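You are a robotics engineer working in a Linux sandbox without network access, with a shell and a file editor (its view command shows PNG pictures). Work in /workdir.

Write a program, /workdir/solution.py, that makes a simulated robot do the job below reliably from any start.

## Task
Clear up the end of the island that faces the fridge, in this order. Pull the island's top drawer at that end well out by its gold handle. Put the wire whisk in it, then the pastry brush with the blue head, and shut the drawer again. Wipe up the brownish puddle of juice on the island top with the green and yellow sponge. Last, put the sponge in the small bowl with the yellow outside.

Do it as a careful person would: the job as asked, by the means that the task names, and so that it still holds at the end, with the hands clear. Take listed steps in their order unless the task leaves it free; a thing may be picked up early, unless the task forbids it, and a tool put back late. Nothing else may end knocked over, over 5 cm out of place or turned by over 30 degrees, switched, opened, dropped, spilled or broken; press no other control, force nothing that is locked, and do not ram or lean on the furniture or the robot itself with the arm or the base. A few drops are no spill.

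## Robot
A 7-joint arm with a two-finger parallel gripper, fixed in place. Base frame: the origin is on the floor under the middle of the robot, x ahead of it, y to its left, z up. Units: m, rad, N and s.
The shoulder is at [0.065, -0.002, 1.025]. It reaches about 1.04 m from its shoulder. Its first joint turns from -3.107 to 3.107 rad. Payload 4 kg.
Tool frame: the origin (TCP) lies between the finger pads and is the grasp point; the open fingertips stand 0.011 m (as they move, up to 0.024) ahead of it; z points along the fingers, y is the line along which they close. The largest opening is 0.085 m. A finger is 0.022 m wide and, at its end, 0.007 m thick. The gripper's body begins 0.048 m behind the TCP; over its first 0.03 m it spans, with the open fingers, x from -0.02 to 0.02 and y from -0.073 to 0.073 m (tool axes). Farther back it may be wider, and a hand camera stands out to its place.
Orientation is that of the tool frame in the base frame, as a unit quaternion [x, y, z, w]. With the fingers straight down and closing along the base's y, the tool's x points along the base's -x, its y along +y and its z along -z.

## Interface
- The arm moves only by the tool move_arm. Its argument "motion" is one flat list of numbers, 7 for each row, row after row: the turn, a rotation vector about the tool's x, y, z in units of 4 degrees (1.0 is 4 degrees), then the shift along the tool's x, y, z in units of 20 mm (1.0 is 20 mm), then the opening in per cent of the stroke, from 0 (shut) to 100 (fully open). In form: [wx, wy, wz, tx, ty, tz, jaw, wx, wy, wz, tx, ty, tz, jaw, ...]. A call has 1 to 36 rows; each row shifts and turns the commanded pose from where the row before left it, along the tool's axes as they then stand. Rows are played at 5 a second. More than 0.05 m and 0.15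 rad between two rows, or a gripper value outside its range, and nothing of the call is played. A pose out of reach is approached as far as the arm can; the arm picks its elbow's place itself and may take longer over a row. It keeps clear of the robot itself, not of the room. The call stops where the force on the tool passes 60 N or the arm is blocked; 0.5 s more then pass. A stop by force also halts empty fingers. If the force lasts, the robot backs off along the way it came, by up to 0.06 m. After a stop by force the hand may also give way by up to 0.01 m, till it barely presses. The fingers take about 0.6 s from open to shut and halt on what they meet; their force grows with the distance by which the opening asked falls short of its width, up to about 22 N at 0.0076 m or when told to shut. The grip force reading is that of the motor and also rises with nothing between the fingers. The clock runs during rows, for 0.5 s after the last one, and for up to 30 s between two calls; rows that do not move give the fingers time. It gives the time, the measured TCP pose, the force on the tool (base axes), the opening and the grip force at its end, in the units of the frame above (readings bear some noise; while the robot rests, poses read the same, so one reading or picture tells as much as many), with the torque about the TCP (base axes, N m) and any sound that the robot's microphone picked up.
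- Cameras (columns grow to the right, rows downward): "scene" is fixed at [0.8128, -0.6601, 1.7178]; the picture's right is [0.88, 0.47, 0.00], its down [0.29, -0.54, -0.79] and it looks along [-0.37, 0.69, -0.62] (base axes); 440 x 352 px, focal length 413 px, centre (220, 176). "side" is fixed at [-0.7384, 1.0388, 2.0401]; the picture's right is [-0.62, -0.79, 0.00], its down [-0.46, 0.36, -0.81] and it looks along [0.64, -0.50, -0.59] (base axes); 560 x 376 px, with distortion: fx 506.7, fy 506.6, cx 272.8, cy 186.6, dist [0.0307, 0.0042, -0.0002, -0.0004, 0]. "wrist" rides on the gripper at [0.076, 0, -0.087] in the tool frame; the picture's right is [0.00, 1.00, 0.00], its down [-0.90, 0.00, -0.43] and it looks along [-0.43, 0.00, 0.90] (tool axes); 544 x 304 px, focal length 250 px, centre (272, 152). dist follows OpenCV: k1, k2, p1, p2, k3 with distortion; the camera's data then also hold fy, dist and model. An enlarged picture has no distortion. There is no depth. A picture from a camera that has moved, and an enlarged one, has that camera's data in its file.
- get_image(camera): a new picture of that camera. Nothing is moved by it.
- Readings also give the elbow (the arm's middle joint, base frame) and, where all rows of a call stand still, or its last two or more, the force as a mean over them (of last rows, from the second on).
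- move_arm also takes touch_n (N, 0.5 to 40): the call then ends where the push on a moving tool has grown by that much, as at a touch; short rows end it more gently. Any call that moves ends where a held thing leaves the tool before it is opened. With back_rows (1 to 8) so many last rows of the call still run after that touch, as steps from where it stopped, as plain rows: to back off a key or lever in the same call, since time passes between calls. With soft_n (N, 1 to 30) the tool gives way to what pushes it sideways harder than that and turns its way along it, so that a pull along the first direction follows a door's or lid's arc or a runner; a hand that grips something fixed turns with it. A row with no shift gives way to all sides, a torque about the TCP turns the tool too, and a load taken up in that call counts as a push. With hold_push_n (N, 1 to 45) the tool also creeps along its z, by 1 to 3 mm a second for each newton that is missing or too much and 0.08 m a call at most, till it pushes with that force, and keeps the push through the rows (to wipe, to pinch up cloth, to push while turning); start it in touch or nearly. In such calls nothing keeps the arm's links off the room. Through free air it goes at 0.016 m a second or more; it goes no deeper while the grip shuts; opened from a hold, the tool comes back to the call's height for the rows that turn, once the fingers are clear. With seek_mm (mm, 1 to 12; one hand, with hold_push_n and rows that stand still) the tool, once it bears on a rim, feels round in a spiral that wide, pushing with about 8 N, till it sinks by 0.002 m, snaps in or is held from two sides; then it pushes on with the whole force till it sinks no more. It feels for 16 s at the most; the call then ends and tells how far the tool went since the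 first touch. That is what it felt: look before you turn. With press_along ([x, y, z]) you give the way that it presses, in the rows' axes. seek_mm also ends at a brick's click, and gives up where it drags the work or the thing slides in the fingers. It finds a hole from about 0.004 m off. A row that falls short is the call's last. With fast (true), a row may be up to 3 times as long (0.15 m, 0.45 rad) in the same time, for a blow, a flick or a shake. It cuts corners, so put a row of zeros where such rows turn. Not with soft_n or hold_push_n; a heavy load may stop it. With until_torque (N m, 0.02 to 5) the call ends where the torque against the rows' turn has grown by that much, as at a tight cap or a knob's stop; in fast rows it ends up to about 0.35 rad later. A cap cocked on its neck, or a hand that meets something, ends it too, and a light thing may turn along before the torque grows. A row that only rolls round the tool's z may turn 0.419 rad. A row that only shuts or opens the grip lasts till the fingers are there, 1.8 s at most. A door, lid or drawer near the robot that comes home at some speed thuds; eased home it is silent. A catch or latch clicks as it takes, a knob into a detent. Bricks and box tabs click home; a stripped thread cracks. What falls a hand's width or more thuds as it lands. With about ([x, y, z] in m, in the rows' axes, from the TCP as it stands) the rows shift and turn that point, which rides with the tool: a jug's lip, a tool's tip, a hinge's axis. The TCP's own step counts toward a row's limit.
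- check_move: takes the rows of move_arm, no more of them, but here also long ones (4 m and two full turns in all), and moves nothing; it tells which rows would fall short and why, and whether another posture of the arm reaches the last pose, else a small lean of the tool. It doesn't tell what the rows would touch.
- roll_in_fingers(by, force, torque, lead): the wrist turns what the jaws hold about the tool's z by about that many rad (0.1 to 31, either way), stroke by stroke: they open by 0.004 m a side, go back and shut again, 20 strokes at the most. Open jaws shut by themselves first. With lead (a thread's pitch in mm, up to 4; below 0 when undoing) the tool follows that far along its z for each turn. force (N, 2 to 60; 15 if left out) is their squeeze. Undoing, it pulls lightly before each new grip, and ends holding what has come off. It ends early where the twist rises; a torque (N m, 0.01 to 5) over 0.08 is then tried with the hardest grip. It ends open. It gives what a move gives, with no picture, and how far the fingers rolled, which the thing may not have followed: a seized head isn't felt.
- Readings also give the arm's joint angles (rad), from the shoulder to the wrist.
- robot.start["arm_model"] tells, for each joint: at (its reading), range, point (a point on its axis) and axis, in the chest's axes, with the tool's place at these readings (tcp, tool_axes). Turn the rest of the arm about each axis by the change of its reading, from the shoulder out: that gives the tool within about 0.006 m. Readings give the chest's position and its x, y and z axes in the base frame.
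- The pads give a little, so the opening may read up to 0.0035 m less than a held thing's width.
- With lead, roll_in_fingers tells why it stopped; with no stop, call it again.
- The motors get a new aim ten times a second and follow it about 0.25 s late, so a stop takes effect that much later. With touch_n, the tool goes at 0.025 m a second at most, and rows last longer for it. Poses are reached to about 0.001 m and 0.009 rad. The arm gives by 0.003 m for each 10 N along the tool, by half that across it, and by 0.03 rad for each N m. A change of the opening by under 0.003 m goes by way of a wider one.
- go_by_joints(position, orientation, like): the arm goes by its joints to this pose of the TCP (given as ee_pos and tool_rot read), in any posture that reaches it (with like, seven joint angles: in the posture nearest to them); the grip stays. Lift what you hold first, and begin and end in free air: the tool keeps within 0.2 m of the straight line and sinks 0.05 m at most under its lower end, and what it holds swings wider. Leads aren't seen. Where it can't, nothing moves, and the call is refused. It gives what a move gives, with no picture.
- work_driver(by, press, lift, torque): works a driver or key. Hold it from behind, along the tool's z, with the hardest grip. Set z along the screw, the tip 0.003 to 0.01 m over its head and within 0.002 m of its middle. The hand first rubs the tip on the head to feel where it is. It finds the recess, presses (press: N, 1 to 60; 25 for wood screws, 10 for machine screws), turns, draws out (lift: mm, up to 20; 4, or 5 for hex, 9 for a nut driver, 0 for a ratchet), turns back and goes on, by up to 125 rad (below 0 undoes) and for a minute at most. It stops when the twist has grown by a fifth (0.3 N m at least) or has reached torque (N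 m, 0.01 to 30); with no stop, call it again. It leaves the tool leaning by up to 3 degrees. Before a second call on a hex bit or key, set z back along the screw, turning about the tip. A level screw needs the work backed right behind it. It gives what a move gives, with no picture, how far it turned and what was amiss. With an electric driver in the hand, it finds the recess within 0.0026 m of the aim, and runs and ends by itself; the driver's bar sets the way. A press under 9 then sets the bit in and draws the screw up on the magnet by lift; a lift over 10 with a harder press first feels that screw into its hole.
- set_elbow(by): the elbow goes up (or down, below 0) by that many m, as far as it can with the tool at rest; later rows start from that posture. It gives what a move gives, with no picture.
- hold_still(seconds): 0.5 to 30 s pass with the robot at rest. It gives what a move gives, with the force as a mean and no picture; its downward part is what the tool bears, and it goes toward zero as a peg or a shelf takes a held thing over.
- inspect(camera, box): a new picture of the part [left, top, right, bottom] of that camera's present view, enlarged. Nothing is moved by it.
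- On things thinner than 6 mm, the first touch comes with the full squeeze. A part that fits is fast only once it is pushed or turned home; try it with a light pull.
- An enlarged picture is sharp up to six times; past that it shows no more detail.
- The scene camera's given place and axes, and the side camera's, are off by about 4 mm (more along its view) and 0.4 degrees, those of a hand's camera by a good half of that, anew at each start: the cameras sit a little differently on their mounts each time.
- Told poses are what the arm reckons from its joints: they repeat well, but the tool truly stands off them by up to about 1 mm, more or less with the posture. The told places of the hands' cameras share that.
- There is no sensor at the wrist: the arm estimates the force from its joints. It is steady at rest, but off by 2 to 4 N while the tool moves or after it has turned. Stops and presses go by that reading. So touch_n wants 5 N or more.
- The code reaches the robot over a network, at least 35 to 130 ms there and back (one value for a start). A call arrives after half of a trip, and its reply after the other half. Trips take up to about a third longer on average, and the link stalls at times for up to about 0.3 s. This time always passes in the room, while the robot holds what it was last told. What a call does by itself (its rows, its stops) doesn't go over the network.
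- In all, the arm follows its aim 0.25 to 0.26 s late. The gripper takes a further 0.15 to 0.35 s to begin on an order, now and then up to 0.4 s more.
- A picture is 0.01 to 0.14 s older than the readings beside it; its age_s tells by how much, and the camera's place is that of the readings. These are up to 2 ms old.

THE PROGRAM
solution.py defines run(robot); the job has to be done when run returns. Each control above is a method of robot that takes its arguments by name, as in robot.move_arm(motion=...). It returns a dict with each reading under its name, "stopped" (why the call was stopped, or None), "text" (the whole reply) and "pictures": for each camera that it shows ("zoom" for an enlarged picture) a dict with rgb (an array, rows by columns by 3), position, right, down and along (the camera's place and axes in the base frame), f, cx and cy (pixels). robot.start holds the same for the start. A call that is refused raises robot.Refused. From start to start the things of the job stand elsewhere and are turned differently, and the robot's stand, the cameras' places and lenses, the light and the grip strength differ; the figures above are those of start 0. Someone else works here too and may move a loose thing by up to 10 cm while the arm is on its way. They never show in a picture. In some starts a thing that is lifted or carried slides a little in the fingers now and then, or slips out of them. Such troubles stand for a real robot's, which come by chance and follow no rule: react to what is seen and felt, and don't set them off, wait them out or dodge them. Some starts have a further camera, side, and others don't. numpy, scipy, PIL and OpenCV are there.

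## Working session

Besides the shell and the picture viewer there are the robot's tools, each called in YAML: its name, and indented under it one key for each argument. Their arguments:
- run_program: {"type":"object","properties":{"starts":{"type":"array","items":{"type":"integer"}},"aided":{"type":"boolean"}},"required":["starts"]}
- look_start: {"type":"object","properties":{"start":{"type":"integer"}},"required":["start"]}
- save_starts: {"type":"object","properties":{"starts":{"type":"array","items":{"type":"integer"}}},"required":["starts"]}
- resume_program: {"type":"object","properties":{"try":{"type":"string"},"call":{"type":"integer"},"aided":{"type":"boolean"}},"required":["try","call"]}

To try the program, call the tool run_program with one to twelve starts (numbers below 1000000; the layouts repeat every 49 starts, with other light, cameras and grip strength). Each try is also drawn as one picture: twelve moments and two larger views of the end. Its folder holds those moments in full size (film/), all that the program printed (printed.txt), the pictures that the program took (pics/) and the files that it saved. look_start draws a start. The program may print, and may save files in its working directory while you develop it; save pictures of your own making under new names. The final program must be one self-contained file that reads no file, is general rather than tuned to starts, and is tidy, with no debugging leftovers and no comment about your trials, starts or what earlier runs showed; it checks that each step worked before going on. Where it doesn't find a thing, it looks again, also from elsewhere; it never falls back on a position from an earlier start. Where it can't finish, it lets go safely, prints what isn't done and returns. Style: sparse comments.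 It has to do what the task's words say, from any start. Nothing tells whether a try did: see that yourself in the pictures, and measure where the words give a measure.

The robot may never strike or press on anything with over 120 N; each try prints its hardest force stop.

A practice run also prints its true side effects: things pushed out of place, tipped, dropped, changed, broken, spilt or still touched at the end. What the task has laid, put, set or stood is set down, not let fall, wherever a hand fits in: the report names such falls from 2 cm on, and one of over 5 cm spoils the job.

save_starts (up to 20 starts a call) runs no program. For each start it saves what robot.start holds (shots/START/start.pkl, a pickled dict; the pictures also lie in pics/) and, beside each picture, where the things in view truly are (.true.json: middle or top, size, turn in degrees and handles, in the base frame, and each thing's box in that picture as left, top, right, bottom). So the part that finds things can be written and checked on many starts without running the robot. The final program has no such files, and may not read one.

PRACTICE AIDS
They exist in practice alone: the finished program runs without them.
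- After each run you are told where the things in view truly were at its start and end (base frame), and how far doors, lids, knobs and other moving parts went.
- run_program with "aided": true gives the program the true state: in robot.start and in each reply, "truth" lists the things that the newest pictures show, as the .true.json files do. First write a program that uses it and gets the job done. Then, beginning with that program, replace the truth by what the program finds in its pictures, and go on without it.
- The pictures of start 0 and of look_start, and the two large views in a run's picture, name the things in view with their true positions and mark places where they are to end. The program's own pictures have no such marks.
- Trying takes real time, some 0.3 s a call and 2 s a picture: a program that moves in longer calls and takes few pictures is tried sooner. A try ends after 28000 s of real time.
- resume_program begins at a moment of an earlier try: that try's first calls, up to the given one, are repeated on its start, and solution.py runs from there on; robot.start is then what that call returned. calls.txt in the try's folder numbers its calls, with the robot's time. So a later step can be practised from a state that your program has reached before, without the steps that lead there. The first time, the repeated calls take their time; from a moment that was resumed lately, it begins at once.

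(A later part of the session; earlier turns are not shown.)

```bash
cd /workdir && ls . dev dev/src runs 2>/dev/null | head -80 && cat dev/src/a_motion.py
```

```text
.:
dev
pics
runs
shots
solution.py
start0

dev:
common.py
data.py
e1.py
e2.py
e3.py
e4.py
e5.py
kin0.py
lib0.py
m_scene.png
m_side.png
m_wrist.png
mont.py
mos.py
src
t2.py
t3.py
t4.py
t5.py
t6.py
t7.py
tab.py
v.png

dev/src:
a_motion.py
b_view.py
c_find.py
z_devlog.py

runs:
004_start1
005_start0
006_start0
006_start9
007_start1
007_start2
007_start4
008_start34
008_start42
008_start5
009_start0
009_start10
009_start11
009_start13
009_start16
009_start2
009_start22
009_start31
009_start38
009_start41
009_start45
009_start7
010_start9
011_start9
"""Clear up the island's end: whisk and brush into the drawer, wipe the juice, sponge into the bowl."""
import copy
import itertools
from dataclasses import dataclass

import cv2
import numpy as np
from scipy import ndimage, optimize
from scipy.spatial.transform import Rotation

UP = np.array([0.0, 0.0, 1.0])
STROKE = 0.085
CAMERA_AT = np.array([0.076, 0.0, -0.087])
CAMERA_TILT = 25.4


class Trouble(Exception):
    """A step did not work."""


# ---------------------------------------------------------------- geometry

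def unit(v):
    v = np.asarray(v, float)
    return v / np.linalg.norm(v)


def level(v):
    return np.array([v[0], v[1], 0.0])


def at_height(p, z):
    return np.array([p[0], p[1], z])


def turn(axis, degrees):
    return Rotation.from_rotvec(unit(axis) * np.radians(degrees)).as_matrix()


def frame(z, x):
    z = unit(z)
    x = unit(x - z * (x @ z))
    return np.c_[x, np.cross(z, x), z]


def between(a, b, n):
    """n poses in even steps after pose a, up to pose b."""
    w = Rotation.from_matrix(a[1].T @ b[1]).as_rotvec()
    parts = np.arange(1, n + 1) / n
    turns = Rotation.from_rotvec(parts[:, None] * w).as_matrix()
    return [(a[0] + (b[0] - a[0]) * k, a[1] @ t) for k, t in zip(parts, turns)]


class Box:
    """A box with rounded edges, which also serves as a rod or a ball."""

    def __init__(self, low, high, origin=np.zeros(3), axes=np.eye(3), radius=0.0):
        self.low, self.high = np.array(low, float), np.array(high, float)
        self.origin, self.axes, self.radius = origin, axes, radius

    def distance(self, points):
        local = (points - self.origin) @ self.axes
        x, y, z = np.moveaxis(np.maximum(self.low - local, local - self.high), -1, 0)
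        outside = np.sqrt(np.maximum(x, 0) ** 2 + np.maximum(y, 0) ** 2 + np.maximum(z, 0) ** 2)
        return outside + np.minimum(np.maximum(np.maximum(x, y), z), 0) - self.radius


def clearance(centres, radii, boxes):
    least = np.full(centres.shape[:-1], 1.0)
    for box in boxes:
        least = np.minimum(least, box.distance(centres))
    return (least - radii).min(-1)


# ---------------------------------------------------------------- the robot's own shape

PLATE = Box([-0.095, -0.135, 0.0], [0.162, 0.214, 0.74])
MAST = Box([-0.06, 0.167, 0.0], [-0.06, 0.167, 1.5], radius=0.035)
HEAD = Box([-0.04, 0.19, 1.54], [-0.04, 0.19, 1.54], radius=0.12)
FOOT = Box([0.06, 0.0, 0.0], [0.06, 0.0, 1.025], radius=0.07)


def tip_reach(width):
    """How far the fingertips stand ahead of the TCP at this opening."""
    return np.sqrt(0.0575 ** 2 - (width / 2 - 0.0055) ** 2) - 0.0331


def hand_balls(width):
    """The hand as balls (x, y, z, radius) in the tool frame."""
    tip, half, swing = tip_reach(width), width / 2, 0.8 * (1 - width / STROKE)
    joint = np.array([half + 0.0257, tip - 0.0575, 0.006])
    knuckle = np.array([0.0306 + 0.0317 * np.cos(swing - 0.12), 0.0317 * np.sin(swing - 0.12) - 0.09, 0.0065])
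    finger = [(half + 0.004, tip - 0.004, 0.004), (half + 0.005, tip - 0.018, 0.005),
              (half + 0.009, tip - 0.036, 0.008), joint, (joint + knuckle) / 2, knuckle]
    balls = [(x, side * y, z, r) for y, z, r in finger for side in (1, -1) for x in (0.007, -0.007)]
    balls += [(0, 0, -0.07, 0.022), (0, 0, -0.105, 0.039), (0, 0, -0.14, 0.042), (0, 0, -0.18, 0.046),
              (0, 0, -0.22, 0.046), (0, 0, -0.26, 0.048), (0.082, 0, -0.1, 0.022), (-0.04, 0, -0.125, 0.022),
              (0.055, 0.025, -0.17, 0.025), (0.055, -0.025, -0.17, 0.025)]
    return np.array(balls)


class Chain:
    """Kinematics of the arm, for many postures at once."""

    ARM_RADII = np.array([0.055, 0.055, 0.055, 0.075, 0.055, 0.05, 0.05, 0.065])

    def __init__(self, start):
        model, chest = start["arm_model"], np.array(start["chest position"])
        self.rest = np.array(model["at"])
        self.low, self.high = np.array(model["range"]).T
        self.points = np.array(model["point"]) + chest
        self.axes = np.array([unit(a) for a in model["axis"]])
        self.tcp = np.array(model["tcp"]) + chest
        self.tool = Rotation.from_quat(start["tool_rot"]).as_matrix()
        self.shoulder = at_height(self.points[0], self.points[1][2])

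    def forward(self, q):
        change = (np.atleast_2d(q) - self.rest)[:, :, None, None]
        rot, shift = np.tile(np.eye(3), (len(change), 1, 1)), np.zeros((len(change), 3))
        points, axes = [], []
        for k, (point, axis) in enumerate(zip(self.points, self.axes)):
            points.append(rot @ point + shift)
            axes.append(rot @ axis)
            cross = np.cross(np.eye(3), axis)
            rot = rot @ (np.eye(3) + np.sin(change[:, k]) * cross + (1 - np.cos(change[:, k])) * (cross @ cross))
            shift = points[-1] - rot @ point
        return np.stack(points, 1), np.stack(axes, 1), rot @ self.tcp + shift, rot @ self.tool

    def solve(self, q, position, rot, rounds):
        for left in range(rounds, -1, -1):
            points, axes, p, r = self.forward(q)
            miss = np.c_[position - p, 0.3 * Rotation.from_matrix(rot @ r.transpose(0, 2, 1)).as_rotvec()]
            if not left:
                return q, np.linalg.norm(miss, axis=1)
            jac = np.concatenate([np.cross(axes, p[:, None] - points), 0.3 * axes], 2)
            step = (jac @ np.linalg.solve(jac.transpose(0, 2, 1) @ jac + 2e-4 * np.eye(6), miss[:, :, None]))[:, :, 0]
            q = np.clip(q + step / np.maximum(1, 2 * np.abs(step).max(1, keepdims=True)), self.low, self.high)

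    def margin(self, q):
        return np.minimum(q - self.low, self.high - q).min(-1)

    def room(self, q, boxes, hand=None):
        """Least distance of the arm to the boxes and to the robot; the hand's too if its balls are given."""
        points, _, p, r = self.forward(q)
        shoulder, elbow, wrist = points[:, 1], points[:, 3], points[:, 5]
        arm = np.stack([shoulder + (elbow - shoulder) * k for k in (0.35, 0.55, 0.75, 1)]
                       + [elbow + (wrist - elbow) * k for k in (0.25, 0.5, 0.75, 1)], 1)
        least = clearance(arm, self.ARM_RADII, [PLATE, MAST, HEAD, *boxes])
        bulk = p[:, None] + np.array([[0, 0, -0.03], [0.03, 0, -0.1], [0.02, 0, -0.19]]) @ r.transpose(0, 2, 1)
        least = np.minimum(least, clearance(bulk, 0.07, [PLATE, MAST, HEAD, FOOT]))
        least = np.minimum(least, np.linalg.norm(bulk[:, :, None] - arm[:, None, :3], axis=-1).min((1, 2)) - 0.125)
        if hand is not None:
            least = np.minimum(least, clearance(p[:, None] + hand[:, :3] @ r.transpose(0, 2, 1), hand[:, 3], boxes))
        return least


# ---------------------------------------------------------------- motion

class Arm:
    def __init__(self, robot):
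        self.robot = robot
        self.chain = Chain(robot.start)
        self.random = np.random.default_rng(0)
        self.note(robot.start)
        self.opening = min(self.width, STROKE)

    def note(self, reply):
        self.p = np.array(reply["ee_pos"])
        self.rot = Rotation.from_quat(reply["tool_rot"]).as_matrix()
        self.q = np.array(reply["joint angles"])
        self.force = np.array(reply["ft_force"])
        self.width = reply["gripper_width"]
        self.short = "out of reach" in reply["text"]
        self.stopped = reply["stopped"]
        return not (self.short or self.stopped)

    def rows(self, way, step, swing):
        rows, last = [], (self.p, self.rot)
        for goal in way:
            angle = Rotation.from_matrix(last[1].T @ goal[1]).magnitude()
            count = int(max(np.linalg.norm(goal[0] - last[0]) / step, angle / swing)) + 1
            for pose in between(last, goal, count):
                spin = Rotation.from_matrix(last[1].T @ pose[1]).as_rotvec(degrees=True) / 4
                rows.append([*spin, *(last[1].T @ (pose[0] - last[0]) / 0.02), 100 * (self.opening / STROKE)])
                last = pose
        return np.array(rows)

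    def follow(self, way, step=0.035, swing=0.13, **options):
        """Go through the poses; tells whether the last one was reached."""
        rows = self.rows(way, step, swing)
        return all(self.note(self.robot.move_arm(motion=rows[k:k + 36].ravel().tolist(), **options))
                   for k in range(0, len(rows), 36))

    def move(self, p, rot=None, **options):
        return self.follow([(p, self.rot if rot is None else rot)], **options)

    def can_follow(self, way):
        rows = self.rows(way, 0.12, 0.45)[:36]
        return "fall short" not in self.robot.check_move(motion=rows.ravel().tolist())["text"]

    def grip(self, opening):
        self.opening = float(np.clip(opening, 0, STROKE))
        self.note(self.robot.move_arm(motion=[0, 0, 0, 0, 0, 0, 100 * (self.opening / STROKE)] * 2))

    def rank(self, ways, costs, boxes, seeds=10, stay=False):
        """Rate equally long ways of poses; gives (cost, index, first posture) of those that can be gone, best first."""
        chain = self.chain
        if not ways:
            return []
        seeds = 1 if stay else seeds
        index = np.repeat(np.arange(len(ways)), seeds)
        places = np.array([[pose[0] for pose in way] for way in ways])
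        turns = np.array([[pose[1] for pose in way] for way in ways])
        q = self.random.normal([0, 0.6, 0, 1.3, 0, 1.0, 0], [0.4, 0.3, 0.6, 0.3, 0.9, 0.4, 1.7], (len(index), 7))
        toward = places[index, 0] - chain.shoulder
        q[:, 0] += np.arctan2(toward[:, 1], toward[:, 0])
        q[::seeds] = self.q
        q = np.clip(q, chain.low, chain.high)
        first, margin, room = None, np.full(len(q), 1.0), np.full(len(q), 1.0)
        for k in range(places.shape[1]):
            q, miss = chain.solve(q, places[index, k], turns[index, k], 5 if k else 25)
            first = q if first is None else first
            margin, room = np.minimum(margin, chain.margin(q)), np.minimum(room, chain.room(q, boxes))
            keep = (miss < 0.002) & (margin > 0.03) & (room > 0)
            q, first, index, margin, room = q[keep], first[keep], index[keep], margin[keep], room[keep]
            if not len(q):
                return []
        total = (np.array(costs)[index] + 12 * np.maximum(0, 0.5 - margin) ** 2 + 40 * np.maximum(0, 0.05 - room)
                 + 0.1 * np.linalg.norm(first - self.q, axis=1) + 0.2 * np.abs(first[:, 2]) + 0.5 * (first[:, 5] < 0))
        best = {}
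        for k in np.argsort(total):
            best.setdefault(index[k], (total[k], index[k], first[k]))
        return list(best.values())

    def route(self, goal, boxes):
        """Corner postures of a clear path to the goal, from two random trees that grow toward each other."""
        chain, start, hand = self.chain, self.q, hand_balls(self.width)
        ends = chain.room(np.array([start, goal]), boxes, hand) - 0.004

        def free(a, b):
            q = np.linspace(a, b, int(np.abs(b - a).max() / 0.04) + 2)
            need = np.minimum(ends[0] + 0.04 * np.abs(q - start).max(1), ends[1] + 0.04 * np.abs(q - goal).max(1))
            return (chain.room(q, boxes, hand) > np.minimum(need, 0.035)).all()

        def nearest(tree, q):
            return min(tree, key=lambda branch: np.abs(branch[-1] - q).sum())

        path, trees = [start, goal], [[[start]], [[goal]]]
        for k in range(0 if free(start, goal) else 1500):
            path = None
            aim = start + (goal - start) * self.random.uniform() + self.random.normal(0, 0.3 + k / 800, 7)
            aim = np.clip(aim, chain.low + 0.15, chain.high - 0.15)
            branch = nearest(trees[k % 2], aim)
            new = branch[-1] + (aim - branch[-1]) * min(1, 0.4 / np.linalg.norm(aim - branch[-1]))
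            if free(branch[-1], new):
                trees[k % 2].append(branch + [new])
                other = nearest(trees[1 - k % 2], new)
                if free(new, other[-1]):
                    path = (branch + [new] + other[::-1])[::-1 if k % 2 else 1]
                    break
        if path is None:
            return None
        path = [q for a, b in zip(path, path[1:]) for q in np.linspace(a, b, 5)[1:]]
        corners = [start]
        while path:
            k = next(k for k in range(len(path) - 1, -1, -1) if k == 0 or free(corners[-1], path[k]))
            corners.append(path[k])
            path = path[k + 1:]
        return corners

    def settle(self, q):
        """Take up the posture q, which is close by."""
        _, _, p, rot = self.chain.forward(q)
        try:
            return self.note(self.robot.go_by_joints(
                position=p[0].tolist(), orientation=Rotation.from_matrix(rot[0]).as_quat().tolist(), like=q.tolist()))
        except self.robot.Refused:
            return np.linalg.norm(self.p - p[0]) < 0.01

    def travel(self, goal, boxes):
        """Take the empty hand through free air to a posture."""
        corners = self.route(goal, boxes)
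        if corners is None:
            return False
        for a, b in zip(corners, corners[1:]):
            stages = np.linspace(a, b, int(np.abs((b - a) * [1, 1, 1, 1, 0.8, 0.8, 0.4]).max() / 0.8) + 2)
            for before, q in zip(stages, stages[1:]):
                _, _, p, rot = self.chain.forward(np.linspace(before, q, 5)[1:])
                arrived = self.follow(list(zip(p, rot)))
                if self.stopped or ((not arrived or np.abs(self.q - q).max() > 0.12) and not self.settle(q)):
                    return False
        return True

    def begin(self, ways, costs, boxes, seeds=10):
        """Go to the first pose of the best way; gives its index."""
        for _, index, q in self.rank(ways, costs, boxes, seeds)[:5]:
            if self.travel(q, boxes):
                return index
        raise Trouble("the arm finds no way there")


def camera_pose(target, along, distance, picture_up):
    """Tool pose that shows the target a little above the middle of the hand camera's picture."""
    rot = frame(along, picture_up) @ turn([0, 1, 0], CAMERA_TILT - 6)
    return target - unit(along) * distance - rot @ CAMERA_AT, rot
```

```bash
cd /workdir && cat dev/src/b_view.py dev/src/c_find.py dev/src/z_devlog.py
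```

```text
# ---------------------------------------------------------------- pictures

class Grid:
    """A raster of points on a plane."""

    def __init__(self, centre, half, step, across=(1.0, 0.0, 0.0), along=None):
        self.centre, self.step = np.array(centre, float), step
        self.across = np.array(across, float)
        self.along = np.cross(UP, across) if along is None else along
        self.half = np.round(np.broadcast_to(half, 2) / step).astype(int)
        self.x, self.y = np.meshgrid(*[np.arange(-n, n + 1) * step for n in self.half])
        self.points = self.centre + self.x[..., None] * self.across + self.y[..., None] * self.along

    def place(self, column, row):
        return self.centre + self.step * ((column - self.half[0]) * self.across + (row - self.half[1]) * self.along)


class View:
    """A picture with its camera."""

    def __init__(self, picture):
        self.rgb = np.ascontiguousarray(picture["rgb"])
        self.position = np.array(picture["position"], float)
        self.axes = np.array([picture["right"], picture["down"], picture["along"]], float)
        self.focal = np.array([picture["f"], picture.get("fy", picture["f"])])
        self.middle = np.array([picture["cx"], picture["cy"]]) - 0.5
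        self.barrel = picture["dist"][0] if "dist" in picture else 0.0
        self.open = np.ones(self.rgb.shape[:2], np.uint8)

    def project(self, points):
        local = (points - self.position) @ self.axes.T
        flat = np.clip(local[..., :2] / np.maximum(local[..., 2:], 1e-4), -20, 20)
        return flat * (1 + self.barrel * np.minimum((flat ** 2).sum(-1, keepdims=True), 2)) * self.focal + self.middle

    def rays(self, pixels):
        flat = (np.asarray(pixels, float) - self.middle) / self.focal
        return flat / (1 + self.barrel * (flat ** 2).sum(-1, keepdims=True)) @ self.axes[:2] + self.axes[2]

    def onto(self, pixels, z):
        rays = self.rays(pixels)
        return self.position + rays * (z - self.position[2]) / np.minimum(rays[..., 2:], -1e-3)

    def mounted(self, offset):
        """This view with its camera shifted and turned along its own axes."""
        other = copy.copy(self)
        other.position = self.position + offset[:3] @ self.axes
        other.axes = Rotation.from_rotvec(offset[3:]).as_matrix() @ self.axes
        return other

    def hide_fingers(self, p, rot, width):
        balls = hand_balls(width)
        for side in (1, -1):
            finger = balls[(balls[:, 2] > -0.098) & (side * balls[:, 1] > 0)]
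            skin = np.concatenate([finger[:, :3] + (finger[:, 3:] + 0.002) * corner
                                   for corner in itertools.product((1, -1), repeat=3)])
            cv2.fillConvexPoly(self.open, cv2.convexHull(self.project(p + skin @ rot.T).astype(np.int32)), 0)
        return self

    def sample(self, points, image=None):
        """The picture's values at a raster of points, and which of these are in sight."""
        at = self.project(points).astype(np.float32)
        image = (self.rgb if image is None else image).astype(np.float32)
        return (cv2.remap(image, at, None, cv2.INTER_LINEAR, borderMode=cv2.BORDER_REPLICATE),
                cv2.remap(self.open, at, None, cv2.INTER_NEAREST) > 0)


def blur(image, sigma):
    return cv2.GaussianBlur(np.asarray(image, np.float32), (0, 0), sigma)


def tones(rgb):
    """Logarithms of brightness, of red over green and of green over blue."""
    r, g, b = np.moveaxis(np.log(np.asarray(rgb, np.float32) + 8), -1, 0)
    return g, r - g, g - b


def blobs(mask, least):
    labels, count = ndimage.label(mask, np.ones((3, 3)))
    sizes = np.bincount(labels.ravel(), minlength=count + 1)[1:]
    return [labels == k + 1 for k in np.argsort(-sizes) if sizes[k] >= least]


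def morph(mask, operation, size):
    kernel = cv2.getStructuringElement(cv2.MORPH_ELLIPSE, (size, size))
    return cv2.morphologyEx(mask.astype(np.uint8), operation, kernel) > 0


def green(rgb):
    _, red, yellow = tones(rgb)
    return (red < -0.2) & (yellow > 0.1)


def blue(rgb):
    _, red, yellow = tones(rgb)
    return (yellow < -0.2) & (red < 0.05) & (red + yellow < -0.28)


def bright_yellow(rgb):
    light, red, yellow = tones(rgb)
    return (yellow > 0.7) & (red > -0.03) & (red < 0.33) & (light > 4.2)


# ---------------------------------------------------------------- the island

def agreement(views, grid):
    """Per point, how alike the views' fine patterns are, summed over their pairs, and the number of pairs."""
    details = []
    for view in views:
        grey, seen = view.sample(grid.points, blur(view.rgb.mean(2), 0.8))
        detail = blur(grey, 0.7) - blur(grey, 2.5)
        details.append((detail / np.sqrt(blur(detail ** 2, 3) + 1.5), seen))
    total, pairs = np.zeros(grid.x.shape), np.zeros(grid.x.shape)
    for (a, seen_a), (b, seen_b) in itertools.combinations(details, 2):
        total += a * b * (seen_a & seen_b)
        pairs += seen_a & seen_b
    return total, pairs


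def top_height(views, centre):
    """The height at which the stone's pattern is the same in all views."""
    best = centre[2]
    for span, step in ((0.12, 0.006), (0.006, 0.001)):
        heights = best + np.arange(-span, span + step / 2, step)
        best = max(heights, key=lambda z: agreement(views, Grid(at_height(centre, z), 0.25, 0.003))[0].sum())
    return best


def mount_offset(views, centre):
    """How the hand camera sits on its mount, from specks of the stone seen in several views."""
    grid, matches = Grid(centre, 0.3, 0.0015), []
    for pair in itertools.combinations(views, 2):
        total, pairs = agreement(pair, Grid(centre, 0.3, 0.003))
        stone = ndimage.binary_erosion((pairs > 0) & (blur(total, 5) > 0.1), iterations=4).astype(np.uint8)
        greys = [view.sample(grid.points)[0].mean(2) for view in pair]
        a, b = (np.clip(128 + 400 * (blur(g, 1) / (blur(g, 7) + 1) - 1), 0, 255).astype(np.uint8) for g in greys)
        specks = cv2.goodFeaturesToTrack(a, 200, 0.01, 10, mask=cv2.resize(stone, a.shape[::-1]))
        if specks is not None:
            found, good, _ = cv2.calcOpticalFlowPyrLK(a, b, specks, None, winSize=(17, 17), maxLevel=1)
            good = good.ravel() > 0
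            matches.append([(view, view.project(grid.place(at[good, :, 0], at[good, :, 1])))
                            for view, at in zip(pair, (specks, found))])
    play = np.array([0.0025] * 3 + [0.004] * 3)

    def misfit(x):
        gaps = [np.subtract(*[view.mounted(x * play).onto(pixels, centre[2])[:, :2] for view, pixels in match])
                for match in matches]
        return np.concatenate([0.2 * x] + [gap.ravel() / 0.004 for gap in gaps])

    x = optimize.least_squares(misfit, np.zeros(6), loss="soft_l1", f_scale=0.1).x
    return x * play if np.abs(x).max() < 4 else np.zeros(6)


def rough_corner(views, centre, stand):
    """The right-angled corner, turned to the robot, that best holds the stone: its place and the front's direction."""
    grid = Grid(centre, 0.55, 0.003)
    total, pairs = agreement(views, grid)
    vote = blur((total - 0.25 * pairs) / np.maximum(pairs, 1), 1.5)[::2, ::2]
    points, best = grid.points[::2, ::2].reshape(-1, 3) - centre, (0, None, None)
    bins = np.arange(-0.8, 0.8, 0.005)
    for degrees in range(-70, 71):
        u = turn(UP, degrees - 45) @ unit(level(centre - stand))
        v = np.cross(UP, u)
        votes = np.histogram2d(points @ u, points @ v, [bins, bins], weights=vote.ravel())[0]
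        held = votes[::-1, ::-1].cumsum(0).cumsum(1)[::-1, ::-1]
        i, j = np.unravel_index(held.argmax(), held.shape)
        if held[i, j] > best[0]:
            best = held[i, j], centre + u * bins[i] + v * bins[j], u
    return best[1:] if best[0] > 300 else None


def sharpest_line(views, start, along, length, play, inward):
    """The straight edge next to a level line, from views that look out over it: a point, its direction, its strength."""
    grid = Grid(start + along * length / 2, (length / 2, play + 0.004), 0.001, along, inward)
    steps, seen_by = np.zeros(grid.x.shape), np.zeros(grid.x.shape)
    for view in views:
        rgb, seen = view.sample(grid.points)
        seen = ndimage.binary_erosion(seen, iterations=3, border_value=1)
        light, red, yellow = (np.gradient(cv2.GaussianBlur(t, (0, 0), 8, sigmaY=1), axis=0) for t in tones(rgb))
        weight = seen * (1.0 if (view.position - start) @ inward > 0 else 0.15)
        steps += weight * np.sqrt(np.sqrt(light ** 2 + 9 * red ** 2 + 2 * yellow ** 2))
        seen_by += weight
    steps -= seen_by * steps.sum() / max(seen_by.sum(), 1)
    columns = np.arange(0, steps.shape[1], 4)
    ends = np.array(list(itertools.product(np.arange(4, steps.shape[0] - 4, 0.5), repeat=2)))
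    rows = ends[:, :1] + (ends[:, 1:] - ends[:, :1]) * columns / columns[-1]
    score = ndimage.map_coordinates(steps, [rows, np.broadcast_to(columns, rows.shape)], order=1).mean(1)
    a, b = grid.place(0, ends[score.argmax(), 0]), grid.place(columns[-1], ends[score.argmax(), 1])
    return a, unit(b - a), score.max()


@dataclass
class Island:
    """The top's corner; u runs along the side with the drawers, v from that side into the island."""
    corner: np.ndarray
    u: np.ndarray

    def __post_init__(self):
        self.v = np.cross(UP, self.u)
        self.axes = np.c_[self.u, self.v, UP]
        self.top = self.corner[2]

    def point(self, u, v, z=0.0):
        return self.corner + self.axes @ [u, v, z]

    def local(self, points):
        return (points - self.corner) @ self.axes

    def box(self, low, high):
        return Box(low, high, self.corner, self.axes)


def find_island(views, centre, stand):
    rough = rough_corner(views, centre, stand)
    if rough is None:
        return None
    corner, u = rough[0] + 0.012 * (rough[1] + np.cross(UP, rough[1])), rough[1]
    on_front, u, front = sharpest_line(views, corner, u, 0.55, 0.045, np.cross(UP, u))
    on_end, v, end = sharpest_line(views, corner, np.cross(UP, u), 0.4, 0.04, u)
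    if min(front, end) < 0.03 or abs(u @ v) > 0.04:
        return None
    return Island(on_front + u * ((on_end + 0.15 * v - on_front) @ u), u)


# ---------------------------------------------------------------- the things

SPONGE = np.array([0.09, 0.06, 0.032])
BOWL_RADIUS, BOWL_HEIGHT = 0.075, 0.068


@dataclass
class Sighting:
    """Where a thing lies on the top; a utensil's axis points from its handle to its head."""
    place: np.ndarray
    axis: np.ndarray
    score: float


class Map:
    """A view laid flat on a level plane above the top, with colours measured against the stone's."""

    def __init__(self, view, island, height, step, centre=None, half=0.42):
        centre = island.point(0.36, 0.34) if centre is None else centre
        self.island = island
        self.grid = Grid(at_height(centre, island.top + height), half, step, island.u)
        self.rgb, self.seen = view.sample(self.grid.points)
        self.on_top = self.seen & (island.local(self.grid.points)[..., :2] > 0).all(-1)
        self.light, red, yellow = tones(self.rgb)
        stone = self.on_top & ~green(self.rgb)
        self.stone = [np.median(t[stone]) if stone.any() else 0 for t in (self.light, red, yellow)]
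        self.red, self.yellow = red - self.stone[1], yellow - self.stone[2]

    def greyness(self):
        loss = (-self.yellow - 0.02) / max(0.55 * self.stone[2], 0.05)
        return np.clip(loss, 0, 1) * (self.seen & ~morph(blue(self.rgb) | green(self.rgb), cv2.MORPH_DILATE, 5))

    def strip(self, image, pose, xs, ys):
        """The image along a strip at pose (column, row, angle); xs and ys in metres."""
        x, y = np.meshgrid(np.divide(xs, self.grid.step), np.divide(ys, self.grid.step))
        c, s = np.cos(pose[2]), np.sin(pose[2])
        return ndimage.map_coordinates(image, [pose[1] + s * x + c * y, pose[0] + c * x - s * y], order=1)

    def sighting(self, pose, score):
        axis = np.cos(pose[2]) * self.grid.across + np.sin(pose[2]) * self.grid.along
        return Sighting(at_height(self.grid.place(*pose[:2]), self.island.top), axis, score)


def climb(score, pose):
    simplex = np.array(pose, float) + np.r_[np.zeros((1, 3)), np.diag([1.5, 1.5, 0.05])]
    result = optimize.minimize(lambda x: -score(x), pose, method="Nelder-Mead",
                               options={"initial_simplex": simplex, "xatol": 0.002, "maxfev": 200})
    return result.x, -result.fun


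def find_whisk(view, island):
    """Its steel handle is a grey rod on the stone; the wires tell its way round. The place is the handle's middle."""
    flat = Map(view, island, 0.014, 0.0015)
    grey, light = blur(flat.greyness(), 0.6), flat.light * flat.seen + flat.stone[0] * ~flat.seen
    coarse = blur(grey, 1)[::2, ::2]
    x, y = np.meshgrid(*[np.arange(-22, 23) * 0.003] * 2)
    angles, rods = np.radians(np.arange(0, 180, 6)), []
    for angle in angles:
        along, across = x * np.cos(angle) + y * np.sin(angle), y * np.cos(angle) - x * np.sin(angle)
        bands = [((np.abs(along) < 0.055) & (np.abs(across - side) < 0.007)).astype(np.float32)
                 for side in (0, 0.02, -0.02)]
        middle, left, right = (cv2.filter2D(coarse, -1, band / band.sum()) for band in bands)
        rods.append(middle - np.maximum(left, right))
    fit = np.max(rods, 0) * flat.on_top[::2, ::2]
    length = np.linspace(-0.054, 0.054, 37)

    def rod(pose):
        return (flat.strip(grey, pose, length, np.linspace(-0.008, 0.008, 7)).mean()
                - flat.strip(grey, pose, length, [-0.015, -0.012, 0.012, 0.015]).mean()
                - 0.15 * flat.strip(grey, pose, [-0.07, -0.064, 0.064, 0.07], [-0.006, 0.006]).mean())

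    def wires(pose):
        patch = flat.strip(light, pose, np.arange(0.075, 0.19, 0.0015), np.arange(-0.021, 0.0211, 0.0015))
        across = np.abs(np.diff(ndimage.uniform_filter1d(patch, 5, 1), 2, 0))
        along = np.abs(np.diff(ndimage.uniform_filter1d(patch, 5, 0), 2, 1))
        return (across.mean() - along.mean()) / (across.mean() + along.mean() + 0.02)

    found = []
    for _ in range(4):
        row, column = np.unravel_index(fit.argmax(), fit.shape)
        if fit[row, column] < 0.25:
            break
        pose, score = climb(rod, [2 * column, 2 * row, angles[np.argmax([r[row, column] for r in rods])]])
        pose = max(pose, pose + [0, 0, np.pi], key=wires)
        in_sight = flat.strip(flat.seen.astype(float), pose, np.linspace(-0.065, 0.14, 20), [-0.015, 0.015]).mean()
        if score > 0.25 and wires(pose) > 0.08 and in_sight > 0.9:
            found.append(flat.sighting(pose, score + wires(pose)))
        cv2.circle(fit, (int(column), int(row)), 14, 0, -1)
    return max(found, key=lambda s: s.score, default=None)


def find_brush(view, island):
    """The blue head with the wooden handle that leads away from it. The place is the brush's middle."""
    flat = Map(view, island, 0.008, 0.0015)
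    heads = morph(blue(flat.rgb) & flat.seen & (flat.light > flat.stone[0] - 1.5), cv2.MORPH_CLOSE, 5)
    wood = np.clip((flat.red - 0.02) / 0.07, 0, 1)
    found = []
    for head in blobs(heads, 350)[:3]:
        shape = blur(np.where(head, 1, np.where(flat.on_top, wood, 0.3)), 0.8)
        blueness = blur(head, 1.5)
        length = np.linspace(-0.095, 0.035, 40)

        def handle(pose):
            return (flat.strip(shape, pose, length, np.linspace(-0.008, 0.008, 5)).mean()
                    - flat.strip(shape, pose, length, [-0.016, -0.013, 0.013, 0.016]).mean())

        def whole(pose):
            return handle(pose) + flat.strip(blueness, pose, np.linspace(0.047, 0.103, 15), [-0.017, 0, 0.017]).mean()

        row, column = ndimage.center_of_mass(head)
        back = 0.075 / flat.grid.step
        pose, score = climb(whole, max(([column - back * np.cos(a), row - back * np.sin(a), a]
                                        for a in np.radians(np.arange(0, 360, 3))), key=whole))
        if head.sum() < 1600 and handle(pose) > 0.25:
            found.append(flat.sighting(pose, score))
    return max(found, key=lambda s: s.score, default=None)


def find_sponge(view, island):
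    """Its green face, or else its outline where it lies with the yellow face up."""
    flat = Map(view, island, SPONGE[2], 0.0015)
    near_top = flat.seen & (island.local(flat.grid.points)[..., :2] > -0.04).all(-1)
    foam = (flat.yellow > 0.22) & (flat.red < 0.04) & ~bright_yellow(flat.rgb)
    for worth, mask in ((1.0, green(flat.rgb)), (0.5, green(flat.rgb) | foam)):
        for blob in blobs(morph(morph(mask & near_top, cv2.MORPH_CLOSE, 5), cv2.MORPH_OPEN, 5), 1200):
            (column, row), size, degrees = cv2.minAreaRect(cv2.findNonZero(blob.astype(np.uint8)))
            off = np.abs(np.sort(size)[::-1] * flat.grid.step - SPONGE[:2]).max()
            if off < 0.014 / worth and blob.sum() > 0.8 * size[0] * size[1]:
                return flat.sighting([column, row, np.radians(degrees + 90 * (size[0] < size[1]))], worth - 10 * off)
    return None


def yellow_outside(views, place):
    """How much of a bowl's outer wall at this place is yellow, in the view that shows it best."""
    around = np.radians(np.arange(0, 360, 6))
    out = np.c_[np.cos(around), np.sin(around), 0 * around]
    wall = np.array([place + out * r + UP * z for r, z in ((0.056, 0.026), (0.064, 0.037), (0.07, 0.05))])
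    shares = [0.0]
    for view in views:
        rgb, seen = view.sample(wall)
        past_rim = view.onto(view.project(wall), place[2] + BOWL_HEIGHT)
        seen &= np.linalg.norm((past_rim - place)[..., :2], axis=-1) > BOWL_RADIUS + 0.003
        if seen.sum() > 12:
            shares.append(bright_yellow(rgb)[seen].mean())
    return max(shares)


def find_bowl(view, island, others=()):
    """A white disc of the small bowl's size, whose outside is yellow."""
    flat = Map(view, island, BOWL_HEIGHT, 0.002)
    grey = flat.greyness().astype(np.float32)
    radius = np.hypot(*np.meshgrid(*[np.arange(-46, 47) * 0.002] * 2))
    shares = []
    for zone in (radius < BOWL_RADIUS - 0.002, (radius > BOWL_RADIUS) & (radius < BOWL_RADIUS + 0.016)):
        kernel = (zone / zone.sum()).astype(np.float32)
        in_sight = cv2.filter2D(flat.seen.astype(np.float32), -1, kernel)
        shares.append(cv2.filter2D(grey, -1, kernel) / np.maximum(in_sight, 0.8))
    fit = (shares[0] - shares[1]) * flat.on_top
    for _ in range(3):
        row, column = np.unravel_index(fit.argmax(), fit.shape)
        bowl = flat.sighting([column, row, 0], fit[row, column])
        if bowl.score > 0.45 and yellow_outside([view, *others], bowl.place) > 0.4:
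            return bowl
        cv2.circle(fit, (int(column), int(row)), 40, 0, -1)
    return None


def juice_mask(flat):
    return (blur(flat.red, 0.7) > 0.1) & (blur(flat.yellow, 0.7) > 0.09) & flat.on_top & ~bright_yellow(flat.rgb)


def find_puddle(view, island):
    """Points of the largest broad patch of brown."""
    flat = Map(view, island, 0.001, 0.002)
    inland = (island.local(flat.grid.points)[..., :2] > 0.012).all(-1)
    for blob in blobs(morph(juice_mask(flat) & inland, cv2.MORPH_OPEN, 5), 300):
        if ndimage.distance_transform_edt(blob).max() > 8 and np.median(flat.red[blob]) < 0.35:
            return flat.grid.points[blob]
    return None


def find_bar(view, island):
    """The topmost level gold bar nearest to the island's end, as seen against the plane of the top's edge."""
    grid = Grid(island.point(0.45, 0, -0.17), (0.42, 0.125), 0.001, island.u, -UP)
    rgb, seen = view.sample(grid.points)
    if not seen.any():
        return None
    yellow = blur(tones(rgb)[2], 0.8)
    gold = morph((yellow > np.median(yellow[seen]) + 0.11) & seen, cv2.MORPH_CLOSE, 5)
    bars = []
    for blob in blobs(cv2.morphologyEx(gold.astype(np.uint8), cv2.MORPH_OPEN, np.ones((1, 61), np.uint8)), 500):
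        rows, columns = np.nonzero(blob)
        whole = seen[morph(blob, cv2.MORPH_DILATE, 5)].all()
        if whole and 100 < np.ptp(columns) < 220 and np.ptp(rows) < 40:
            bars.append(grid.place(columns.mean(), rows.mean()))
    return min(bars, key=lambda p: island.local(p) @ [1, 0, -1], default=None)


def cross_rays(origins, points):
    """Where lines of sight meet, and how far the worst of them passes by."""
    across = [np.eye(3) - np.outer(unit(p - o), unit(p - o)) for o, p in zip(origins, points)]
    meet = np.linalg.solve(sum(across), sum(a @ o for a, o in zip(across, origins)))
    return meet, max(np.linalg.norm(a @ (meet - o)) for a, o in zip(across, origins))


np.set_printoptions(precision=4, suppress=True, linewidth=220)
def log(*a):
    with open('log.txt', 'a') as f: print(*a, file=f)
class Spy:
    def __init__(s, r):
        s.r = r; s.start = r.start; s.Refused = r.Refused; s.n = 0; s.truth = {}; s.tag = ''; s.pics = []; s.up(r.start)
    def up(s, o):
        for t in o.get('truth', []): s.truth[t['name']] = t
    def save(s):
        import pickle
        pickle.dump(dict(pics=s.pics, truth=s.truth), open('meta.pkl', 'wb'))
    def __getattr__(s, name):
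        def f(**k):
            opts = {a: b for a, b in k.items() if a not in ('motion', 'position', 'orientation', 'like')}
            try: o = getattr(s.r, name)(**k)
            except s.Refused as e:
                log('REFUSED', name, opts, e); raise
            s.n += 1; s.up(o)
            if 'ee_pos' in o:
                extra = [l for l in o['text'].split('\n') if l.split(':')[0] not in ('time_s','ee_pos','tool_rot','ft_force','moment','gripper_width','grip_force','joint angles','elbow','chest position','chest axes',"joints allow a turn about the tool's z of")]
                log(f"#{s.n} {o['time_s']} {name[:4]}", len(k.get('motion', [])) // 7, opts or '', o['ee_pos'], 'F', o['ft_force'], 'w', o['gripper_width'], o['grip_force'], 'q', np.round(o['joint angles'], 2),
                    ('dq %.2f' % np.abs(np.array(k['like']) - o['joint angles']).max()) if 'like' in k else '', ' | '.join(extra)[:170])
            elif name == 'check_move': log(f'#{s.n}', name, o['text'][:170])
            else:
                log(f'#{s.n}', name, opts)
                for c, p in o['pictures'].items(): s.pics.append((s.tag, s.n, c, [float(x) for x in p['position']], o.get('truth')))
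            return o
        return f
```

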